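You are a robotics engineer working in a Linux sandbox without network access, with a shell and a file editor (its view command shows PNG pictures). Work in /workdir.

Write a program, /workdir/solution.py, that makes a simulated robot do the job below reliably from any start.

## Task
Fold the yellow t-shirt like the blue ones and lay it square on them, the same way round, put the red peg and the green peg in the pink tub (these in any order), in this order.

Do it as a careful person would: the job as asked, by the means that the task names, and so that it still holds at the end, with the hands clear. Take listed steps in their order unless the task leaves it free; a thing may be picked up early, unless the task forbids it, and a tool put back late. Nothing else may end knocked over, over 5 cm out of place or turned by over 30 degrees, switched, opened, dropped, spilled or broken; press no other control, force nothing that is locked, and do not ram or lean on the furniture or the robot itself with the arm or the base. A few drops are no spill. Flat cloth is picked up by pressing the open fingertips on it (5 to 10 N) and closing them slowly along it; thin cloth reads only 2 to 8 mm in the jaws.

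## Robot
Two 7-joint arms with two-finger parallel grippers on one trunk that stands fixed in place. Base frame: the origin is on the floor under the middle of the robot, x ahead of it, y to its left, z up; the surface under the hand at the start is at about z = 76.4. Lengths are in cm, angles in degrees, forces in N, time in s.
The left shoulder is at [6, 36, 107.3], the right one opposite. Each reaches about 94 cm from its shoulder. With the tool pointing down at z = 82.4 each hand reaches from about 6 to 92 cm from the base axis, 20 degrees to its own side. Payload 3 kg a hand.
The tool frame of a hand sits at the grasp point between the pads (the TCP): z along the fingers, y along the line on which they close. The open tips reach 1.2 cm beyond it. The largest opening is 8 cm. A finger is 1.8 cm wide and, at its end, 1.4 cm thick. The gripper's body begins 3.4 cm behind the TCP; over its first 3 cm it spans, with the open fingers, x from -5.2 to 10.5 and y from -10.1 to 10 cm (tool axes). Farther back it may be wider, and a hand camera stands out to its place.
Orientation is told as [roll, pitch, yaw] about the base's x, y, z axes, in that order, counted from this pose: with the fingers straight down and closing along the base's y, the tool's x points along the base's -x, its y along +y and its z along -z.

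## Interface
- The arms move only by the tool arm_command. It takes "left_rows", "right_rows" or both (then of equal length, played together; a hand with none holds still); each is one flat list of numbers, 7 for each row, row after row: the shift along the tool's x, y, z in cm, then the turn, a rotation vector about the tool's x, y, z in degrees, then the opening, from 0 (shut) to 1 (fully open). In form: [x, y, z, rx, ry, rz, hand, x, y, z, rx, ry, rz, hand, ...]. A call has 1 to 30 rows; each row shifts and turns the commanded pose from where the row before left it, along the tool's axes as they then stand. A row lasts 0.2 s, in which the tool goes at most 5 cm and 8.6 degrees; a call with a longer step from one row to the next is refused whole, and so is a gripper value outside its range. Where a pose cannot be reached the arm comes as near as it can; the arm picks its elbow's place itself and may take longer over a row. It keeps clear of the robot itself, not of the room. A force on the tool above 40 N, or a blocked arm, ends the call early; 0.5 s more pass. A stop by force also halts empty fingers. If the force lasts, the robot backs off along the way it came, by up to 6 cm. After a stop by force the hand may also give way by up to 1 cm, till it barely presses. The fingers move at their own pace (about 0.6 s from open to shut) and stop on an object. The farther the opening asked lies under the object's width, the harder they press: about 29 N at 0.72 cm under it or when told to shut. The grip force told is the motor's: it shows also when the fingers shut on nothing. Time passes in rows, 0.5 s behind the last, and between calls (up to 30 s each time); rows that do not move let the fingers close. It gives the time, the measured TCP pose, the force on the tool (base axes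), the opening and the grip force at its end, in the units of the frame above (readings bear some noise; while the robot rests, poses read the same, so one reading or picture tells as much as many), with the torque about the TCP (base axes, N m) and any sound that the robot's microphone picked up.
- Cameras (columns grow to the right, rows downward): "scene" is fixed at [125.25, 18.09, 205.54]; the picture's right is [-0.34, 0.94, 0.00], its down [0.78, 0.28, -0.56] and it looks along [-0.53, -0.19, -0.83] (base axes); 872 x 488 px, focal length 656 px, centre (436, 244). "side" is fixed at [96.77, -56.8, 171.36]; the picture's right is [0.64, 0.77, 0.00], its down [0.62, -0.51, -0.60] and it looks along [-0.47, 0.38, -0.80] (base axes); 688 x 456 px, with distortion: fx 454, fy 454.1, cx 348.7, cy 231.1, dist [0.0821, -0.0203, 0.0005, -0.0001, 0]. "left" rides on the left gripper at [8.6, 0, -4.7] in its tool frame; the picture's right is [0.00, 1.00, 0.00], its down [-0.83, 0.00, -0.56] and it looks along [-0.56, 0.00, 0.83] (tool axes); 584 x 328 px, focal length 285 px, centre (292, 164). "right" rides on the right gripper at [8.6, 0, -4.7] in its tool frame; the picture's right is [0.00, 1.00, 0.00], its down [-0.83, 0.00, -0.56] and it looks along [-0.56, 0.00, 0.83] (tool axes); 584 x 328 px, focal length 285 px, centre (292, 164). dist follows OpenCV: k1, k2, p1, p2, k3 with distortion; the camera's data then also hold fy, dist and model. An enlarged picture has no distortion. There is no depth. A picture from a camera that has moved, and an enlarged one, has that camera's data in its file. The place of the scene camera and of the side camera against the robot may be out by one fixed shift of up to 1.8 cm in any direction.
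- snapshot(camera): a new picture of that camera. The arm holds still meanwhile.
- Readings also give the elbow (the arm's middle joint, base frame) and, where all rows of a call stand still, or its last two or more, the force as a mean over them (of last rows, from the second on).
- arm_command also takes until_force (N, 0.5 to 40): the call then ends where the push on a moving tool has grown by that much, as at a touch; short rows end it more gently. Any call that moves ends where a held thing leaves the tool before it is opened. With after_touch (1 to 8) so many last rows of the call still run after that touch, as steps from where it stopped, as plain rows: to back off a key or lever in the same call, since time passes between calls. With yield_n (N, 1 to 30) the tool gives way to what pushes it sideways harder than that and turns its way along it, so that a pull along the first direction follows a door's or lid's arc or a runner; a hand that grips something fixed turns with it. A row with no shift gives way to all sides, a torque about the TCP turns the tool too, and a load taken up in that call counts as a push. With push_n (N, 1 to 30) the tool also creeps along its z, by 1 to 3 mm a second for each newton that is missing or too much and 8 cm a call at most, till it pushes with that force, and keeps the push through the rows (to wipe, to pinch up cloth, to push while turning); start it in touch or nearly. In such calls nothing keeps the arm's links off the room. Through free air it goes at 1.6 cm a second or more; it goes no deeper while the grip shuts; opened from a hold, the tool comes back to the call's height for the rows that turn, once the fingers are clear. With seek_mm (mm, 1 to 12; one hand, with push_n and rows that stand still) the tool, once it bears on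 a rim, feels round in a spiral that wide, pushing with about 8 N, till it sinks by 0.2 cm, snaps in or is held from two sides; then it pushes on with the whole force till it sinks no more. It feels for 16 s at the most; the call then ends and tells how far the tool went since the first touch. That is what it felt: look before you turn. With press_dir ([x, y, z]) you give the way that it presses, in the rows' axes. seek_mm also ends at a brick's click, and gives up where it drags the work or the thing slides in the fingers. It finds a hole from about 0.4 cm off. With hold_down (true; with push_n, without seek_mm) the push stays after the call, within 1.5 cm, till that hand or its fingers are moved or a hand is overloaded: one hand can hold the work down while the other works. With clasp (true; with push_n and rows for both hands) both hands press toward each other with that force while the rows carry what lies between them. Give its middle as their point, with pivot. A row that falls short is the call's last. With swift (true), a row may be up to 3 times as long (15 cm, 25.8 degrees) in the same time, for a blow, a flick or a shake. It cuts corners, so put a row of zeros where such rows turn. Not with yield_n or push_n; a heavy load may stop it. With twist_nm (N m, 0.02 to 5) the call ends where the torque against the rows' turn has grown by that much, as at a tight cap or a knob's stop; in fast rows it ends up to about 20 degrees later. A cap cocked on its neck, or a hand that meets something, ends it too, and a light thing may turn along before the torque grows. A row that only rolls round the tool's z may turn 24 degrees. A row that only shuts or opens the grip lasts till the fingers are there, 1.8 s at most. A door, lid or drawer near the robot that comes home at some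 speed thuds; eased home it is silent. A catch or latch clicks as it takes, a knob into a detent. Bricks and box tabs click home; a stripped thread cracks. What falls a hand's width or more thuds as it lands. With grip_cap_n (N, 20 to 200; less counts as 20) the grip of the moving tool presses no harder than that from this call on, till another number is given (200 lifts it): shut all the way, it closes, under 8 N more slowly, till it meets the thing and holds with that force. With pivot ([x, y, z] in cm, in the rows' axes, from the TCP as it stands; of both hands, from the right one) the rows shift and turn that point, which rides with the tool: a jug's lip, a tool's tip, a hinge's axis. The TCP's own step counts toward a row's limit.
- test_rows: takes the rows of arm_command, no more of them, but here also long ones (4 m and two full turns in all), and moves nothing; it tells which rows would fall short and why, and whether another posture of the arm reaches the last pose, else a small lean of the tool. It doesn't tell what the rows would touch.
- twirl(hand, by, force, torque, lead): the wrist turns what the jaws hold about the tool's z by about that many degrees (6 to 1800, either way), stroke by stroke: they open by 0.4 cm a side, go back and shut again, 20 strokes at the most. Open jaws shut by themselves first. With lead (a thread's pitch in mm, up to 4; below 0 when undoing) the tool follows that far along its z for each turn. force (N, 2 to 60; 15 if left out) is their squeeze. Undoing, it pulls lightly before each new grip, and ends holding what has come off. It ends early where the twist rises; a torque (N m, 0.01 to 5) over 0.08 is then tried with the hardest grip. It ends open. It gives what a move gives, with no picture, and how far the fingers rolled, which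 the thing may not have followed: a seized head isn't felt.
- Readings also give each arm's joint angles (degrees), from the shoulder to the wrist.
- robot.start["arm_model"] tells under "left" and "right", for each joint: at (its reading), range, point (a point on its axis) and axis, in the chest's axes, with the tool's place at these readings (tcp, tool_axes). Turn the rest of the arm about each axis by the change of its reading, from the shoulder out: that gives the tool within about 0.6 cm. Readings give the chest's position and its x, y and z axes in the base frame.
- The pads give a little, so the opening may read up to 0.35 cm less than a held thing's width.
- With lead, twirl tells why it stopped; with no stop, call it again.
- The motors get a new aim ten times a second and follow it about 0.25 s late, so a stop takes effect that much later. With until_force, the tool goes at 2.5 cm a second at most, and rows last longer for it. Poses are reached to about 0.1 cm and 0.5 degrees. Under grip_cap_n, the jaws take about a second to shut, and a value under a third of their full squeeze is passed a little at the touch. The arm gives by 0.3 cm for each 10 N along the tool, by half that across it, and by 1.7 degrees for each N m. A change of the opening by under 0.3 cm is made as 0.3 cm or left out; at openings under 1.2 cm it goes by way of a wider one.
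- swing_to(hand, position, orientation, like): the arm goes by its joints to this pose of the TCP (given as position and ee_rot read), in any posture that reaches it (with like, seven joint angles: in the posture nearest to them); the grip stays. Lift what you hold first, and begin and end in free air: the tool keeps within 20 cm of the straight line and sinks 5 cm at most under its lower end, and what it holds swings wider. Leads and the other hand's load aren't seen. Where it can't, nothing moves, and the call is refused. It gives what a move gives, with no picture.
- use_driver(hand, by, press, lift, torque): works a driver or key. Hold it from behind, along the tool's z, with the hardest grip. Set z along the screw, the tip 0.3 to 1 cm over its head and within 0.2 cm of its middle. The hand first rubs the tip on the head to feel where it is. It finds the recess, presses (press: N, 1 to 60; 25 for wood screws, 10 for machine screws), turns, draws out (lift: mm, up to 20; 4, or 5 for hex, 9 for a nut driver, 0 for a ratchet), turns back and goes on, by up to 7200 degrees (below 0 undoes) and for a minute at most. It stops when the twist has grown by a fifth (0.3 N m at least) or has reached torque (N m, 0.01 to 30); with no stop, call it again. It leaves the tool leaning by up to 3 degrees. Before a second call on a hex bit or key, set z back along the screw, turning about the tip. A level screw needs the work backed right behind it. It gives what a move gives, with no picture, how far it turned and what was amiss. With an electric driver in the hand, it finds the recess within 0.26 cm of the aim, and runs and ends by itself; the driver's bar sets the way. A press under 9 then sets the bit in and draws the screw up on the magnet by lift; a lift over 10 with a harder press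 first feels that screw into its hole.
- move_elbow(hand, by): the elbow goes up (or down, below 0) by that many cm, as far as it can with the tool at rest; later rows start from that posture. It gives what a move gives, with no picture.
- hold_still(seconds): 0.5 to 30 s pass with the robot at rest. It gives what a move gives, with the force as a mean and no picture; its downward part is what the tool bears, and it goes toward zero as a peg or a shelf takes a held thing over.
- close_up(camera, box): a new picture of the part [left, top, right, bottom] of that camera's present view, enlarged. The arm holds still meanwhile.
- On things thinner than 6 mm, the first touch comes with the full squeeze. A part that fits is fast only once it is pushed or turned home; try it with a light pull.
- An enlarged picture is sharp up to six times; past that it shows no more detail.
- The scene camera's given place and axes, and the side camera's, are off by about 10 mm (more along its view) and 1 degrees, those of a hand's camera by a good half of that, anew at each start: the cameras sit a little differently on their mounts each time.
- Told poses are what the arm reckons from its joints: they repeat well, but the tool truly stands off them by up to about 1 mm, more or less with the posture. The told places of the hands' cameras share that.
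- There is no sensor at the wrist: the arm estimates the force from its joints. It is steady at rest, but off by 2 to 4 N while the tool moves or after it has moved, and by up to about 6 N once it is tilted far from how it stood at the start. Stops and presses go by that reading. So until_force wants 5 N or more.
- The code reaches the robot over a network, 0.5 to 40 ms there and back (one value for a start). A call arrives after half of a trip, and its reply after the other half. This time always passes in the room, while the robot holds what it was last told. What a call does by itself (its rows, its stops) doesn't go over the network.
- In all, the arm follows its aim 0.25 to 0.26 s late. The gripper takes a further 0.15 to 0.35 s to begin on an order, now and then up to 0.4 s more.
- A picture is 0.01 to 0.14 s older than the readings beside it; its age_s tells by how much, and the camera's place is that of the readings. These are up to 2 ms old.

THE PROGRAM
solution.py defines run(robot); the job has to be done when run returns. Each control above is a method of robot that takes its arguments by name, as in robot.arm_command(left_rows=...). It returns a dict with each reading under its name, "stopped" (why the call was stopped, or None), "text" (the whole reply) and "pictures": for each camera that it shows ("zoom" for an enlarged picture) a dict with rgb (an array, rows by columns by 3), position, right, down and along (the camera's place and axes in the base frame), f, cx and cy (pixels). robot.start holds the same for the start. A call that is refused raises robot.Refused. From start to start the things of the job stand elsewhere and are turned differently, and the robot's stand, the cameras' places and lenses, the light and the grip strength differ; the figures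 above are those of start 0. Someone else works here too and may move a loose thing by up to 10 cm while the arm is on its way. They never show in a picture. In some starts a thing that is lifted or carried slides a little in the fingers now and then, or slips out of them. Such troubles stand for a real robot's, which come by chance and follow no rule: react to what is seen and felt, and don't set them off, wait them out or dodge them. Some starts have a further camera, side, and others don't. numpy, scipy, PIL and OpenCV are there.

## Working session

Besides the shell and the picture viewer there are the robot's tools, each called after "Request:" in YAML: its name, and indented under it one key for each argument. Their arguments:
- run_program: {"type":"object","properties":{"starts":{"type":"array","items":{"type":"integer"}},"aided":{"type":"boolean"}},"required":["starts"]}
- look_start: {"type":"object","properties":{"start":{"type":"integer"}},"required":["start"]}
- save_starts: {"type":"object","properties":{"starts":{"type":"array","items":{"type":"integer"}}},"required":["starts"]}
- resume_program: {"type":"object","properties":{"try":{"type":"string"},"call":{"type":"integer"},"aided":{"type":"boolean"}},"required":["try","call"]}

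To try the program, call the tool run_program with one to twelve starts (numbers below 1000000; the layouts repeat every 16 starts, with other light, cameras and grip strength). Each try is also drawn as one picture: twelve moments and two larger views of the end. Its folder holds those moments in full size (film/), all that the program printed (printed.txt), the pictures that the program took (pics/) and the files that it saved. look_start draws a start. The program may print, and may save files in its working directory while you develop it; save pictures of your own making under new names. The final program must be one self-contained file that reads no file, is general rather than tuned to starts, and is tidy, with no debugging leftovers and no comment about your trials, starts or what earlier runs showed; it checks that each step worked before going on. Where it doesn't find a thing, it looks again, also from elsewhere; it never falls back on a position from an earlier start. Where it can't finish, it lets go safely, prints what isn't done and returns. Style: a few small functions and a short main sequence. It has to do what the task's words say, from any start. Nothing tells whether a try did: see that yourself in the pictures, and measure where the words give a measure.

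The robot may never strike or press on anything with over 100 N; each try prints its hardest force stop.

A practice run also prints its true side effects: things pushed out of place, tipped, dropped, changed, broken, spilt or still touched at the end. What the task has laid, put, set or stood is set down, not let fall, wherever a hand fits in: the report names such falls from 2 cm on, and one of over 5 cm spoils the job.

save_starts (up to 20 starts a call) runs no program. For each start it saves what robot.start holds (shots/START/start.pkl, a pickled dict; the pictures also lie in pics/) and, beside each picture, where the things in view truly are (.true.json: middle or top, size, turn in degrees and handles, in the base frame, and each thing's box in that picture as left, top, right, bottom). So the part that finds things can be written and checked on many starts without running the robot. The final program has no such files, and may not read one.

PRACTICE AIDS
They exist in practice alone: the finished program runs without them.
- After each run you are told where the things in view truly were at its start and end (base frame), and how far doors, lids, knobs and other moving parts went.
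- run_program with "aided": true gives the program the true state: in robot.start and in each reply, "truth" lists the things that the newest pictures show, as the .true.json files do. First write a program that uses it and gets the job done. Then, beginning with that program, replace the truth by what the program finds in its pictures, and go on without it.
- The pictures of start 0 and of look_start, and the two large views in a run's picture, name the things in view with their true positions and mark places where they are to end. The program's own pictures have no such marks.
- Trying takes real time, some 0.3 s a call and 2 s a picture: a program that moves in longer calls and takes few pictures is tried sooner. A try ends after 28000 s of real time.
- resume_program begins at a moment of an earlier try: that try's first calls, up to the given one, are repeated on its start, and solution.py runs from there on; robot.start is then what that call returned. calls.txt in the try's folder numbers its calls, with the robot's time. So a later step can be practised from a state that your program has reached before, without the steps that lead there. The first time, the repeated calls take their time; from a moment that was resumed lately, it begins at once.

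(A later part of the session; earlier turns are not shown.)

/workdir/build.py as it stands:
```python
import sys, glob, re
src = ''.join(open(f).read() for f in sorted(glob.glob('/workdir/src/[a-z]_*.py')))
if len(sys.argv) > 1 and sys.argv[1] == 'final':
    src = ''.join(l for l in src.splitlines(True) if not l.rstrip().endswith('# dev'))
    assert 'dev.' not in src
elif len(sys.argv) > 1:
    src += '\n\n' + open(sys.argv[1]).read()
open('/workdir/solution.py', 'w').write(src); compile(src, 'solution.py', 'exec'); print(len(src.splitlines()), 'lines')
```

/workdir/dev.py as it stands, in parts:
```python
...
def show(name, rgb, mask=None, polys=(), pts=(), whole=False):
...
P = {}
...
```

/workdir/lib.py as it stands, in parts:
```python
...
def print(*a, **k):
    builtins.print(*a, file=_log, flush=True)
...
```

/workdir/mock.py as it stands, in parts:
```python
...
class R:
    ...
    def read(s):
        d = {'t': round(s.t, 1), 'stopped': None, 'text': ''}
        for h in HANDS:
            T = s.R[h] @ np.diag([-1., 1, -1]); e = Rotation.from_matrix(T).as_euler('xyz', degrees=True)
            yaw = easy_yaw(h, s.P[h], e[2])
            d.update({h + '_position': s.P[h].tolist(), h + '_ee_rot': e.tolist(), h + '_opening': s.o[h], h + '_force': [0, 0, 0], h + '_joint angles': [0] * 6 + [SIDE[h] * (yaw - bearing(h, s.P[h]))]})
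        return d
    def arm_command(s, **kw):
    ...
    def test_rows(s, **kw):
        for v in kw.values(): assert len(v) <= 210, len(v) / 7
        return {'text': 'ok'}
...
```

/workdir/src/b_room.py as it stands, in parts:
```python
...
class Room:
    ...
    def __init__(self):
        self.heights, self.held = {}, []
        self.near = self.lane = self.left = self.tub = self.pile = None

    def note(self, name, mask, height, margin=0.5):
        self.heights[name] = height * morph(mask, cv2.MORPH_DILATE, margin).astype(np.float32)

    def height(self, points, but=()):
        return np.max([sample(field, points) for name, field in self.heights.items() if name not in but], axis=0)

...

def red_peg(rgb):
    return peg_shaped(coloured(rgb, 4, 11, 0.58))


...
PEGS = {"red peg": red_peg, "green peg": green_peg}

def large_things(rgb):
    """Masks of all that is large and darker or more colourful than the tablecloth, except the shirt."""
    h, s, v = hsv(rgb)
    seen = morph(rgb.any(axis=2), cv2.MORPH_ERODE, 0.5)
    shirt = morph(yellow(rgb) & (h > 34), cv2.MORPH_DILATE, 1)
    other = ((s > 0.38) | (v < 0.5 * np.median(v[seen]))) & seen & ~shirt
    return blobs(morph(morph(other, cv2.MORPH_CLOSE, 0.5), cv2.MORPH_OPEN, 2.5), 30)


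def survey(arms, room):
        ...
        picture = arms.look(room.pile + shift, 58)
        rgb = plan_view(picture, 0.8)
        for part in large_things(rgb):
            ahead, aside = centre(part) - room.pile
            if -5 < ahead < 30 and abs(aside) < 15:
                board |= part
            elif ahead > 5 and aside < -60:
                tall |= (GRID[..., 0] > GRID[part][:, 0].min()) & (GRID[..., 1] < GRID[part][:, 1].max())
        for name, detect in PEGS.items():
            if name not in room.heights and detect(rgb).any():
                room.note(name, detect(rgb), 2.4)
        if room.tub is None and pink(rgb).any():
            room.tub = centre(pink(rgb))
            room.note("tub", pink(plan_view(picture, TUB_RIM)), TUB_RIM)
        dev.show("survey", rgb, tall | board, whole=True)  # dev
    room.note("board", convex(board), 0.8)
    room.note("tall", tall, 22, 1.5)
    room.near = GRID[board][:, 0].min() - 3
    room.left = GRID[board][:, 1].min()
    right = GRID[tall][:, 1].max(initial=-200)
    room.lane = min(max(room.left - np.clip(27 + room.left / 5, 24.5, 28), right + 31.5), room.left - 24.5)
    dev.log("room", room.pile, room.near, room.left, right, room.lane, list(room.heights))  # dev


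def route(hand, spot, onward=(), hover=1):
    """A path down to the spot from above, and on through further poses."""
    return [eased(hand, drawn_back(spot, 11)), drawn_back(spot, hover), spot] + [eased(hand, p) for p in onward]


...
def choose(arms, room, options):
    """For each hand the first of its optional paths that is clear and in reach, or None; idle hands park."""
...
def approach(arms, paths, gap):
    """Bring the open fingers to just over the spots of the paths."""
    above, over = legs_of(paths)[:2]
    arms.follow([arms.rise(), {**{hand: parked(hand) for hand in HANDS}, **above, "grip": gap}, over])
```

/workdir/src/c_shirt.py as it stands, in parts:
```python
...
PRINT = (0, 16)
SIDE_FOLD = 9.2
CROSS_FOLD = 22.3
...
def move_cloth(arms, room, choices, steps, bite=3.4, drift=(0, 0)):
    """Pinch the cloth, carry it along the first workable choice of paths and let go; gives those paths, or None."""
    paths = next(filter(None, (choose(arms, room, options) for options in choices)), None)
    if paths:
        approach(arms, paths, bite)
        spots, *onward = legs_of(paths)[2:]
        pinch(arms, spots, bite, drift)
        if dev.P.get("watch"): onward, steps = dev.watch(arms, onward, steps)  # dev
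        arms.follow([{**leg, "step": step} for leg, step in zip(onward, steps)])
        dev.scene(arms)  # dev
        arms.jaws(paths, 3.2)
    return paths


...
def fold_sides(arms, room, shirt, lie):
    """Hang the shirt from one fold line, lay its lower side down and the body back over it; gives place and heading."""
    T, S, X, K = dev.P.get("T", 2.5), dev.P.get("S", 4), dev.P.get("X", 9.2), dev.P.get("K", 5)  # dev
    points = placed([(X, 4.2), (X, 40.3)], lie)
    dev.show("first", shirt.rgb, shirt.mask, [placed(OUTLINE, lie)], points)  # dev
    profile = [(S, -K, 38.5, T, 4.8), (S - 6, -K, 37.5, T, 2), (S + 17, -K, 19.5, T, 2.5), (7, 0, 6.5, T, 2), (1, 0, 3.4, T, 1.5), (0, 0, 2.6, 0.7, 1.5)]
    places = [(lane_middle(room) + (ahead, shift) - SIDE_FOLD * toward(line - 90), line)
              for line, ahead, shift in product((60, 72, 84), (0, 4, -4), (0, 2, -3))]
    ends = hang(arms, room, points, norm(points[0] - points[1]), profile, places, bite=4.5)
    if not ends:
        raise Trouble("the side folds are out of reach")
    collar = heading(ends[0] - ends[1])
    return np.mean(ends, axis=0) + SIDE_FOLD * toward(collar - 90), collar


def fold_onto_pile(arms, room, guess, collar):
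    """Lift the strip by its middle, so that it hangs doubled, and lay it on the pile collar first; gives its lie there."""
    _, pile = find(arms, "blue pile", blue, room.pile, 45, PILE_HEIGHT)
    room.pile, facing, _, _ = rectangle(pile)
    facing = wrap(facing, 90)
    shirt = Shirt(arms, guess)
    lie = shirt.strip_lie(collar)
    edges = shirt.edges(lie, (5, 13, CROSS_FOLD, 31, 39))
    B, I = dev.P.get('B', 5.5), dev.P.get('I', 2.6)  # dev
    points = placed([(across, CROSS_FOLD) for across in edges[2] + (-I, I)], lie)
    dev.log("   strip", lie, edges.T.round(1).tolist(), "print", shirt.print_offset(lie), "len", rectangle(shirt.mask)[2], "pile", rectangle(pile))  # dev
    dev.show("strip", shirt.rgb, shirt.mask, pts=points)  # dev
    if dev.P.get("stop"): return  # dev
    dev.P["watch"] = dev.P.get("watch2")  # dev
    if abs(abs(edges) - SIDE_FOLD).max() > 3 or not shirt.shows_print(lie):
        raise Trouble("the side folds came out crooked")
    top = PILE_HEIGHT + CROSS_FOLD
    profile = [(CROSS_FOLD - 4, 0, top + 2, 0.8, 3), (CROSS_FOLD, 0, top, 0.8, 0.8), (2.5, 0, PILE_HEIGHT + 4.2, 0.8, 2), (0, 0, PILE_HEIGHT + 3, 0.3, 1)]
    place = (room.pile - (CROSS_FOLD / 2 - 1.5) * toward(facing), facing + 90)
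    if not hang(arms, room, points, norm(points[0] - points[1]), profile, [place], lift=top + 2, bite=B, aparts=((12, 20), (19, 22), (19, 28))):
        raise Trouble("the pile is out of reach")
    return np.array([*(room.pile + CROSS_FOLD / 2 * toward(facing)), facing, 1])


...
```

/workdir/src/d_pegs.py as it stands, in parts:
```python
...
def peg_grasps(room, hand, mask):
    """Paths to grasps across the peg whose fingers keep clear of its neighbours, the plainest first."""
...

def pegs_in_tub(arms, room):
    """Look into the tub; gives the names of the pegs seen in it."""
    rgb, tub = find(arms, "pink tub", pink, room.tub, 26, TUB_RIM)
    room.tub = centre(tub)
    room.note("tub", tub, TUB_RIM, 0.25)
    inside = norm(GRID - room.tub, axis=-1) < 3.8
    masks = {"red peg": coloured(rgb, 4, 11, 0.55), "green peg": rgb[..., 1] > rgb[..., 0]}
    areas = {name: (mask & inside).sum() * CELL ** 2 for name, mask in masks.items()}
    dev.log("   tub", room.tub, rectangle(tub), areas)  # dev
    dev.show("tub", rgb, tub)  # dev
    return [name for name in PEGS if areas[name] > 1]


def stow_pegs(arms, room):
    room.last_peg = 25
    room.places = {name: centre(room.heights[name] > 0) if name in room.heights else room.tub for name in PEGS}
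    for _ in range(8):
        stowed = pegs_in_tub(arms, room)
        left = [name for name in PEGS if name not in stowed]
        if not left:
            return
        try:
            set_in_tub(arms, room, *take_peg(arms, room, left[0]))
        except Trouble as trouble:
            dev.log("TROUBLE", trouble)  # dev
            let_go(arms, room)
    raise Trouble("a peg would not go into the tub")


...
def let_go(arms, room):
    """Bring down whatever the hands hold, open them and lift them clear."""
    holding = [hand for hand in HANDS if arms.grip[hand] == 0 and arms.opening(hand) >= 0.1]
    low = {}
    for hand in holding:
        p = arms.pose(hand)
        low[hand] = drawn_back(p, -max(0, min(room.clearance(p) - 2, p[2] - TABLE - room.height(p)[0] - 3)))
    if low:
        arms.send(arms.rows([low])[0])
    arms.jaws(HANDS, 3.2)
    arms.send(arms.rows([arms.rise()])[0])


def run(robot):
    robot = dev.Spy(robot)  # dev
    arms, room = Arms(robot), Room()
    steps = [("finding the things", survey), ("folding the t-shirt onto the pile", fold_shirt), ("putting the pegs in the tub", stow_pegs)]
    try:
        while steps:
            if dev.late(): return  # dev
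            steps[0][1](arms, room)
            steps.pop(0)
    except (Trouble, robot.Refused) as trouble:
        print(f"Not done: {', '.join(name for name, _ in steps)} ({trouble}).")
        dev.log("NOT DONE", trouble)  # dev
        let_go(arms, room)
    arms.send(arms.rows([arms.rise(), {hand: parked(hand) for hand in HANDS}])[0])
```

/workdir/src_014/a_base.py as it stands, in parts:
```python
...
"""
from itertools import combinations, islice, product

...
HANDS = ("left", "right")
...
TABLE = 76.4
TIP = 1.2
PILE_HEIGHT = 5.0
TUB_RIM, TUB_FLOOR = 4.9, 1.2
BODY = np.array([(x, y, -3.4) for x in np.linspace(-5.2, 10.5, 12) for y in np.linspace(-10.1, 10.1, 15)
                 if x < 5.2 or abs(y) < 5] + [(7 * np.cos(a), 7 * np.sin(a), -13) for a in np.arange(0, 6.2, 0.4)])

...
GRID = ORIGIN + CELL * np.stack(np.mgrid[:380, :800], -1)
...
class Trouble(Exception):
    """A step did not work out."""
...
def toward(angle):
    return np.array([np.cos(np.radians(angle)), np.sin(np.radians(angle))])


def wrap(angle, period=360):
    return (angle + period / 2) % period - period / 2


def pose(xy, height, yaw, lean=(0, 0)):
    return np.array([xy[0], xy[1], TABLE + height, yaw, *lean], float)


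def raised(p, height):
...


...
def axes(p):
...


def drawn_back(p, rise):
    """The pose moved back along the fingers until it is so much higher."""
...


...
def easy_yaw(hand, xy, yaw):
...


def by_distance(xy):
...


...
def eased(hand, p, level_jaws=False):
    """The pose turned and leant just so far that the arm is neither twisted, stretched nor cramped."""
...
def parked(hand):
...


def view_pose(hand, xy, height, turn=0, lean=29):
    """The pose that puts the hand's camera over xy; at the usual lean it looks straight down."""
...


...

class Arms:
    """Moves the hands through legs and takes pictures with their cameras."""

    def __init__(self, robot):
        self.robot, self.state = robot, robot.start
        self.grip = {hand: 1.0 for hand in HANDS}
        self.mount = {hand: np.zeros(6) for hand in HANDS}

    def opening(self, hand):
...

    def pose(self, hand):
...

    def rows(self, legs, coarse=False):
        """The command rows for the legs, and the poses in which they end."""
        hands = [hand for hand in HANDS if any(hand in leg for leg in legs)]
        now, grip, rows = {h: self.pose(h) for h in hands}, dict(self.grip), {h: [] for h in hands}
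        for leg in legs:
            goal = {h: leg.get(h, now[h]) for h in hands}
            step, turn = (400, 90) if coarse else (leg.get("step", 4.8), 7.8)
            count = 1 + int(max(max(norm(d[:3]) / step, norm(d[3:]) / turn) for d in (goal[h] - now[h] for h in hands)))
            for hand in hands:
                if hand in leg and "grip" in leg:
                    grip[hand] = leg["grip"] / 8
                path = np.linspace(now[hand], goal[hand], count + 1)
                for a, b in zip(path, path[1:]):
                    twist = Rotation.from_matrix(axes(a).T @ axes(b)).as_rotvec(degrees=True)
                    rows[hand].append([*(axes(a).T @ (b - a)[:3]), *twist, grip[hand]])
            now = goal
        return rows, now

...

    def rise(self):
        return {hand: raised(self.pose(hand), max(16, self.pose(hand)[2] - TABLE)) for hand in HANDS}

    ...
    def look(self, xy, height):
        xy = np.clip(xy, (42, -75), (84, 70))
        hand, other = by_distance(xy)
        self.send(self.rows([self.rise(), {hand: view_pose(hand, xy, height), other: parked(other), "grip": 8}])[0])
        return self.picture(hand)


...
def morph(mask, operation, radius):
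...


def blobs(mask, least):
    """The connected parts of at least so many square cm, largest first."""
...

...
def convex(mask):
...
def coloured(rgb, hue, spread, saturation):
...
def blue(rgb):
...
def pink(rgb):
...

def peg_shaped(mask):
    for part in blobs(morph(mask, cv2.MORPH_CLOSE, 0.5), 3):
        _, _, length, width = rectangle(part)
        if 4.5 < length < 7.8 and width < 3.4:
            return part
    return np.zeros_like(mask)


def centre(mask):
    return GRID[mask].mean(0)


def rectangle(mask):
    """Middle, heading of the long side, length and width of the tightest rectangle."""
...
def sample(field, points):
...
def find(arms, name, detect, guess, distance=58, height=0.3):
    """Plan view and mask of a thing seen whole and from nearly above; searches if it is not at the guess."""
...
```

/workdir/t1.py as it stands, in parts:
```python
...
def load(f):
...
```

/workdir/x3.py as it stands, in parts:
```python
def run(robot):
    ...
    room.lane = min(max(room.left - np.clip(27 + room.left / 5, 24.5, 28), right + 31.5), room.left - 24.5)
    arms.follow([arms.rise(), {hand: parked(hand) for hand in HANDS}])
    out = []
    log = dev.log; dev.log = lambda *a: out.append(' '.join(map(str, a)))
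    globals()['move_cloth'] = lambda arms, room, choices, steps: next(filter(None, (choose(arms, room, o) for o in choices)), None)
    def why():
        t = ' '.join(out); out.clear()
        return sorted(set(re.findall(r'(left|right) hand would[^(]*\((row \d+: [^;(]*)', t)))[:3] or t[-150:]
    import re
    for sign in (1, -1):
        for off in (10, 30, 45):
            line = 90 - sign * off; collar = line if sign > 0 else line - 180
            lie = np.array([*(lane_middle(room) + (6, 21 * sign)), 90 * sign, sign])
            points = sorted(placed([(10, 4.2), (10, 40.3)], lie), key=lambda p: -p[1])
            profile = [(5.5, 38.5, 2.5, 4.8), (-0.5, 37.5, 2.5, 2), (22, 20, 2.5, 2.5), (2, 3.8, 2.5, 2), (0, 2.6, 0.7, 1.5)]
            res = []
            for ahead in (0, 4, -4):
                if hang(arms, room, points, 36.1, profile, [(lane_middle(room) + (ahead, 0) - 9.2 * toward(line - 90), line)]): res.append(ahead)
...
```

View /workdir/v/m.png

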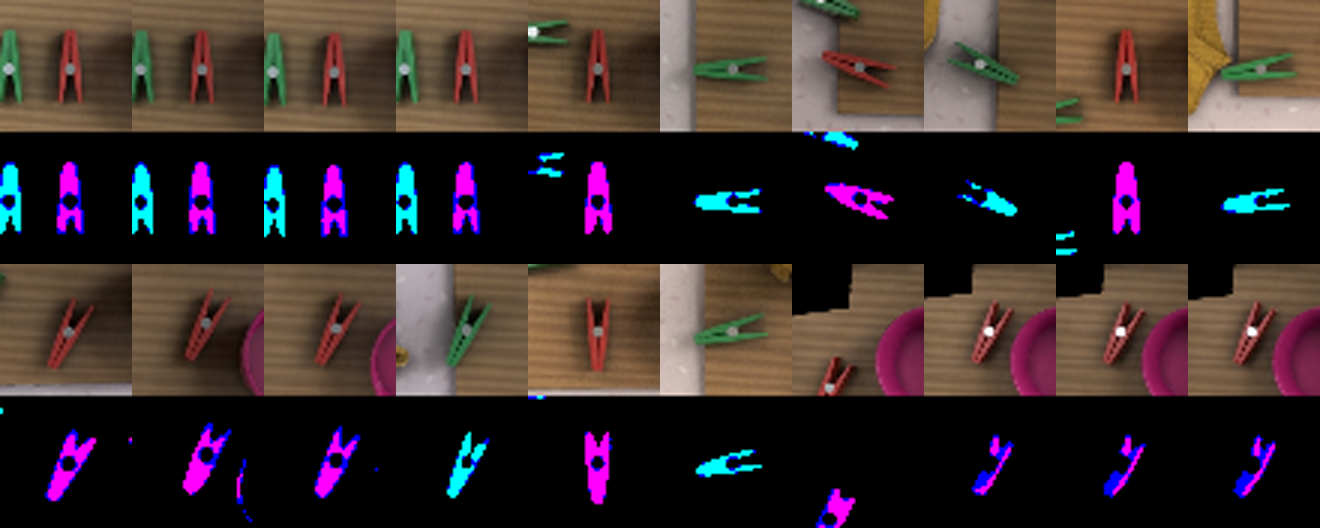

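```bash
cd /workdir; python3 - <<'E'
f='src/a_base.py'; s=open(f).read()
a=s.index('    def rows(self, legs'); b=s.index('    def rise(self)')
s=s[:a]+'''    def waypoints(self, legs, coarse=False):
        """The legs cut into pieces of one command row each."""
        now, points = {hand: self.pose(hand) for hand in HANDS if any(hand in leg for leg in legs)}, []
        for leg in legs:
            way = {hand: leg.get(hand, now[hand]) - now[hand] for hand in now}
            step, turn = (400, 90) if coarse else (leg.get("step", 4.8), 7.8)
            count = 1 + int(max(max(norm(d[:3]) / step, norm(d[3:]) / turn) for d in way.values()))
            for _ in range(count):
                now = {hand: now[hand] + way[hand] / count for hand in now}
                points.append({**leg, **now})
        return points

    def rows(self, points):
        rows = {hand: [] for hand in HANDS if hand in points[0]}
        for hand in rows:
            a, grip = self.pose(hand), self.grip[hand]
            for point in points:
                b, grip = point[hand], point.get("grip", grip)
                twist = Rotation.from_matrix(axes(a).T @ axes(b)).as_rotvec(degrees=True)
                rows[hand].append([*(axes(a).T @ (b - a)[:3]), *twist, grip / 8])
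                a = b
        return rows

    def reaches(self, legs):
        try:
            return "short" not in self.robot.test_rows(**flat(self.rows(self.waypoints(legs, coarse=True))))["text"]
        except self.robot.Refused:
            return False

    def send(self, rows, **options):
        """Play the rows; tells whether they ran without a stop."""
        self.state = self.robot.arm_command(**flat(rows), **options)
        self.grip.update({hand: 8 * rows[hand][-1][-1] for hand in rows})
        return not self.state["stopped"]

    def move(self, legs):
        """Go through the legs, passing over a few rows that fall short; tells whether the hands arrived."""
        points, shortfalls = self.waypoints(legs), 0
        goal = points[-1]
        while points and shortfalls < 6 and self.send(self.rows(points[:30])):
            short = re.search(r"out of reach\\D*(\\d+)", self.state["text"])
            shortfalls += bool(short)
            points = self.waypoints(points[int(short[1]) if short else 30:])
        return all(norm((self.pose(hand) - goal[hand])[:3]) < 2 for hand in HANDS if hand in goal)

    def follow(self, legs):
        if not self.move(legs):
            raise Trouble(self.state["stopped"] or "a pose was out of reach")

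    def touch(self, hand, goal):
        """Go slowly toward the goal until the hand meets something, then ease off."""
        if not self.send(self.rows(self.waypoints([{hand: goal, "step": 0.3}])), until_force=5):
            self.move([{hand: drawn_back(self.pose(hand), 0.35)}])

    def jaws(self, hands, opening):
        self.send({hand: [[0] * 6 + [opening / 8]] for hand in hands})

    def release(self, hands, opening):
        """Open the jaws and draw them back along the fingers."""
        self.jaws(hands, opening)
        self.move([{**{hand: eased(hand, drawn_back(self.pose(hand), 7)) for hand in hands}, "step": 2.5}])

'''+s[b:]
s=s.replace("self.grip = {hand: 1.0 for hand in HANDS}","self.grip = {hand: 8.0 for hand in HANDS}")
s=s.replace('''self.send(self.rows([self.rise(), {hand: view_pose(hand, xy, height), other: parked(other), "grip": 8}])[0])''','''self.move([self.rise(), {hand: view_pose(hand, xy, height), other: parked(other), "grip": 8}])''')
s=s.replace('''class Arms:''','''def flat(rows):
    return {hand + "_rows": np.ravel(hand_rows).tolist() for hand, hand_rows in rows.items()}


class Arms:''')
s=s.replace("from itertools import","import re\nfrom itertools import")
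a=s.index('def peg_shaped('); b=s.index('def centre(')
s=s[:a]+'''def peg(rgb, name, near):
    """The peg-shaped patch of this peg's colour that lies nearest to a place."""
    mask = coloured(rgb, *PEGS[name]) & ~morph(pink(rgb), cv2.MORPH_DILATE, 0.5) & (norm(GRID - near, axis=-1) < 25)
    parts = blobs(morph(mask, cv2.MORPH_CLOSE, 0.5), 3)
    parts = [part for part in parts if 4.5 < rectangle(part)[2] < 7.8 and rectangle(part)[3] < 3.4]
    return min(parts, key=lambda part: norm(centre(part) - near), default=np.zeros_like(mask))


'''+s[b:]
s=s.replace("TUB_RIM, TUB_FLOOR = 4.9, 1.2\n",'TUB_RIM, TUB_FLOOR = 4.9, 1.2\nPEGS = {"red peg": (2, 13, 0.42), "green peg": (128, 32, 0.24)}\n')
open(f,'w').write(s)

f='src/b_room.py'; s=open(f).read()
a=s.index('def red_peg('); b=s.index('def large_things(')
s=s[:a]+s[b:]
s=s.replace('''        for name, detect in PEGS.items():
            if name not in room.heights and detect(rgb).any():
                room.note(name, detect(rgb), 2.4)
''','''        for name in PEGS:
            mask = peg(rgb, name, room.pile + (20, -5))
            if name not in room.pegs and mask.any():
                room.pegs[name] = centre(mask)
                room.note(name, mask, 2.4)
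''')
s=s.replace("self.heights, self.held = {}, []","self.heights, self.pegs, self.held = {}, {}, []")
s=s.replace("self.near = self.lane = self.left = self.tub = self.pile = None","self.near = self.lane = self.left = self.tub = self.pile = None\n        self.last_peg = 25")
s=s.replace('''    room.note("board", convex(board), 0.8)''','''    room.tub = room.pile + (21, 6) if room.tub is None else room.tub
    room.note("board", convex(board), 0.8)''') if False else s
open(f,'w').write(s)

f='src/c_shirt.py'; s=open(f).read()
s=s.replace("        arms.jaws(paths, 3.2)\n","        arms.release(paths, 3.2)\n")
open(f,'w').write(s)

f='src/d_pegs.py'; s=open(f).read()
a=s.index('PEG_GAP'); b=s.index('def pegs_in_tub(')
s=s[:a]+'''def peg_grasps(room, hand, mask, gap):
    """Paths to grasps across the peg whose fingers keep clear of its neighbours, the plainest first."""
    middle, angle, _, _ = rectangle(mask)
    floor = sample(room.heights["board"], middle)[0]
    options = product((0, 15, -15, 30, -30, 45, -45), (0, 12, -12, 24, -24, 34, -34), (0, 1, -1), (0, 180))
    for skew, lean, shift, flip in sorted(options, key=lambda o: abs(o[0]) + abs(o[1]) + 12 * abs(o[2])):
        yaw = easy_yaw(hand, middle, angle + flip + skew)
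        grasp = pose(middle + shift * toward(angle), floor + TIP + 0.2, yaw, lean * toward(yaw))
        fingers = [grasp[:2] + along * toward(yaw) + side * (gap / 2 + out) * toward(yaw + 90)
                   for along, out, side in product((-0.9, 0.9), (0, 1.4), (1, -1))]
        if room.height(fingers, but=("board",)).max() < 0.5:
            yield route(hand, grasp, hover=2)


def take_peg(arms, room, name):
    """Pick the peg up; gives the hand, its grasp, and the way from there to the peg's middle along its yaw."""
    place = room.pegs.get(name, room.tub)
    rgb, mask = find(arms, name, lambda rgb: peg(rgb, name, place), place, 26, 1.8)
    room.pegs[name] = centre(mask)
    room.heights.pop(name, None)
    dev.log("   peg", name, rectangle(mask)); dev.show("peg", rgb, mask)  # dev
    for gap, hand in product((4, 2.9), by_distance(room.tub)):
        paths = choose(arms, room, {hand: peg_grasps(room, hand, mask, gap)})
        if paths:
            break
    else:
        raise Trouble(f"the {name} cannot be reached")
    grasp = paths[hand][-1]
    approach(arms, paths, gap)
    arms.touch(hand, drawn_back(grasp, -1.2))
    arms.jaws([hand], 0)
    grasp = arms.pose(hand)
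    arms.follow([{hand: drawn_back(grasp, 6), "step": 2.5}])
    if not 0.7 < arms.opening(hand) < 2.6:
        raise Trouble(f"the {name} is not in the fingers")
    return hand, grasp, (rectangle(mask)[0] - grasp[:2]) @ toward(grasp[3])


def set_in_tub(arms, room, hand, grasp, offset):
    """Lower the held peg into the tub until it touches, across a peg that already lies there; else put it back."""
    slope = grasp[4:] @ toward(grasp[3])

    def paths():
        for share, yaw in product((1, 0.5, 0), sorted(range(-180, 180, 10), key=lambda yaw: -abs(wrap(yaw - room.last_peg, 180)))):
            lean = share * np.clip(slope, -12, 12) * toward(yaw)
            low = eased(hand, pose(room.tub - offset * toward(yaw), TUB_FLOOR + TIP + 0.2, easy_yaw(hand, room.tub, yaw), lean), True)
            if abs(wrap(yaw - room.last_peg, 180)) > 45 or not share:
                yield [eased(hand, raised(arms.pose(hand), 13)), eased(hand, raised(low, 12)), raised(low, 8), low]

    chosen = choose(arms, room, {hand: paths()})
    if chosen:
        *way, low = chosen[hand]
        arms.follow([{hand: p} for p in way])
        arms.touch(hand, raised(low, TUB_FLOOR + TIP - 0.2))
        if arms.pose(hand)[2] < TABLE + TUB_RIM + 0.6 + abs(slope - low[4:] @ toward(low[3])) / 20:
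            arms.release([hand], arms.opening(hand) + 1)
            room.last_peg = low[3]
            return
        arms.follow([{hand: p} for p in way[::-1]])
    arms.follow([{hand: drawn_back(grasp, 6)}, {hand: drawn_back(grasp, 0.2), "step": 1.5}])
    arms.release([hand], arms.opening(hand) + 1)


'''+s[b:]
s=s.replace('''    room.last_peg = 25
    room.places = {name: centre(room.heights[name] > 0) if name in room.heights else room.tub for name in PEGS}
    for _ in range(8):''','''    for attempt in range(10):''')
s=s.replace("take_peg(arms, room, left[0])","take_peg(arms, room, left[attempt // 3 % len(left)])")
s=s.replace('''    rgb, tub = find(arms, "pink tub", pink, room.tub, 26, TUB_RIM)''','''    rgb, tub = find(arms, "pink tub", pink, room.pile if room.tub is None else room.tub, 26, TUB_RIM)''')
s=s.replace('coloured(rgb, 4, 11, 0.55), "green','coloured(rgb, 4, 11, 0.45), "green')
s=s.replace('''        arms.send(arms.rows([low])[0])
    arms.jaws(HANDS, 3.2)
    arms.send(arms.rows([arms.rise()])[0])''','''        arms.move([low])
    arms.release(HANDS, 3.2)''')
s=s.replace("arms.send(arms.rows([arms.rise(), {hand: parked(hand) for hand in HANDS}])[0])","arms.move([arms.rise(), {hand: parked(hand) for hand in HANDS}])")
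open(f,'w').write(s)
E
python3 build.py; cat > t2.py <<'E'
from t1 import *
for f in sorted(glob.glob('/workdir/runs/01[34]_start*/p*_peg.png')+glob.glob('/workdir/runs/01[34]_start*/p01_survey.png')+glob.glob('/workdir/runs/014_start8/p*_tub.png')):
    rgb=cv2.imread(f)[:,:,::-1].copy(); m=np.load(f.replace('/p','/m').replace('.png','.npz'))['mask']
    near=centre(m) if 'survey' not in f else centre(blue(rgb))+(20,-5)
    o=[]
    for n in PEGS:
        k=peg(rgb,n,near); o.append(np.round(rectangle(k)[2:],1).tolist() if k.any() else None)
    if 'tub' in f: o.append((coloured(rgb,4,11,.45)&(norm(GRID-near,axis=-1)<3.8)).sum()/16)
    print(f[14:].replace('start','').replace('.png',''),*o,end=' | ')
E
python3 t2.py
```

```text
939 lines
013_0/p01_survey [6.0, 2.2] [5.5, 1.8] | 013_0/p14_peg [6.2, 2.2] [5.8, 2.3] | 013_0/p16_peg None [5.8, 2.0] | 013_1/p13_peg [5.9, 2.2] [5.5, 2.0] | 013_10/p18_peg [6.1, 2.0] [6.1, 2.2] | 013_10/p20_peg None [5.7, 1.9] | 013_12/p01_survey [6.0, 2.2] [5.6, 2.1] | 013_12/p12_peg [6.2, 2.2] [5.7, 2.0] | 013_12/p14_peg [7.0, 2.2] [5.7, 2.0] | 013_13/p01_survey [6.0, 2.2] [5.5, 1.8] | 013_13/p13_peg [6.2, 2.0] [6.0, 2.2] | 013_13/p15_peg None [6.0, 1.8] | 013_14/p18_peg [6.0, 2.2] [6.0, 2.3] | 013_14/p20_peg None [6.0, 2.0] | 013_2/p17_peg [6.0, 2.3] [6.1, 2.4] | 013_2/p19_peg [6.1, 2.1] [6.1, 2.4] | 013_2/p21_peg [6.0, 2.2] [6.2, 2.4] | 013_2/p23_peg [6.0, 2.1] [6.2, 2.3] | 013_2/p25_peg [6.0, 2.2] [6.1, 2.4] | 013_2/p27_peg [6.0, 2.3] [6.1, 2.4] | 013_2/p29_peg [6.1, 2.2] [5.9, 2.4] | 013_2/p31_peg [6.0, 2.2] [6.1, 2.4] | 013_3/p01_survey [6.0, 2.2] [5.5, 2.0] | 013_3/p12_peg [6.0, 2.2] [6.0, 2.0] | 013_3/p15_peg [6.0, 2.2] [6.0, 2.0] | 013_3/p17_peg [6.0, 2.2] [6.0, 2.0] | 013_3/p20_peg [6.0, 2.2] [6.0, 2.0] | 013_3/p23_peg [6.0, 2.2] [6.0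, 2.0] | 013_3/p26_peg [6.0, 2.2] [6.0, 2.0] | 013_3/p28_peg [6.0, 2.2] [6.0, 2.0] | 013_3/p30_peg [6.0, 2.2] [6.0, 2.0] | 013_4/p14_peg [6.0, 2.2] [5.8, 2.0] | 013_4/p16_peg None [5.8, 2.0] | 013_6/p13_peg [6.0, 2.2] [5.5, 1.9] | 013_6/p17_peg None [5.7, 1.9] | 013_7/p17_peg [6.0, 2.2] [6.1, 2.0] | 013_7/p19_peg None [5.7, 2.0] | 014_0/p01_survey [6.0, 2.4] [5.5, 1.9] | 014_11/p01_survey [6.1, 2.3] [5.2, 1.9] | 014_12/p01_survey [6.0, 2.5] [5.5, 2.1] | 014_13/p01_survey [5.8, 2.2] [5.5, 1.8] | 014_15/p01_survey [6.0, 2.2] [5.4, 1.9] | 014_3/p01_survey [6.0, 2.2] [5.5, 2.0] | 014_8/p01_survey [6.5, 2.6] [5.6, 2.0] | 014_8/p20_tub [5.6, 2.3] [5.4, 2.5] 0.0 | 014_8/p22_peg [6.4, 2.4] [6.0, 2.3] | 014_8/p23_tub [5.5, 2.3] [5.4, 2.4] 0.0 | 014_8/p24_peg [6.4, 2.4] [6.0, 2.3] | 014_8/p25_tub [5.5, 2.2] [5.5, 2.4] 0.0 | 014_8/p28_tub [5.6, 2.3] [5.5, 2.4] 0.0 | 014_8/p31_tub [5.5, 2.2] [5.4, 2.4] 0.0 | 014_8/p33_peg [6.2, 2.4] [6.1, 2.3] | 014_8/p34_tub None [5.4, 2.4] 5.4375 | 014_8/p35_peg None [6.0, 2.0] | 014_8/p36_tub None None 3.4375 | 014_9/p17_peg [6.0, 2.2] [5.7, 2.1] | 014_9/p19_peg None [5.6, 2.0] | 
```

```bash
cd /workdir; python3 - <<'E'
f='src/c_shirt.py'; s=open(f).read()
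s=s.replace('''dev.P.get("S", 4), dev.P.get("X", 9.2), dev.P.get("K", 5)''','''dev.P.get("S", 2.4), dev.P.get("X", 8.7), dev.P.get("K", 4.5)''')
s=s.replace("SIDE_FOLD = 9.2","SIDE_FOLD = 8.7").replace("dev.P.get('I', 2.6)","dev.P.get('I', 2.3)")
s=s.replace("aparts=((12, 20), (19, 22), (19, 28))","aparts=((14, 22), (19, 24), (19, 30))")
open(f,'w').write(s)
E
sed -i 's/^LIMIT = .*/LIMIT = 2500/' dev.py; python3 build.py
```

```text
939 lines
```

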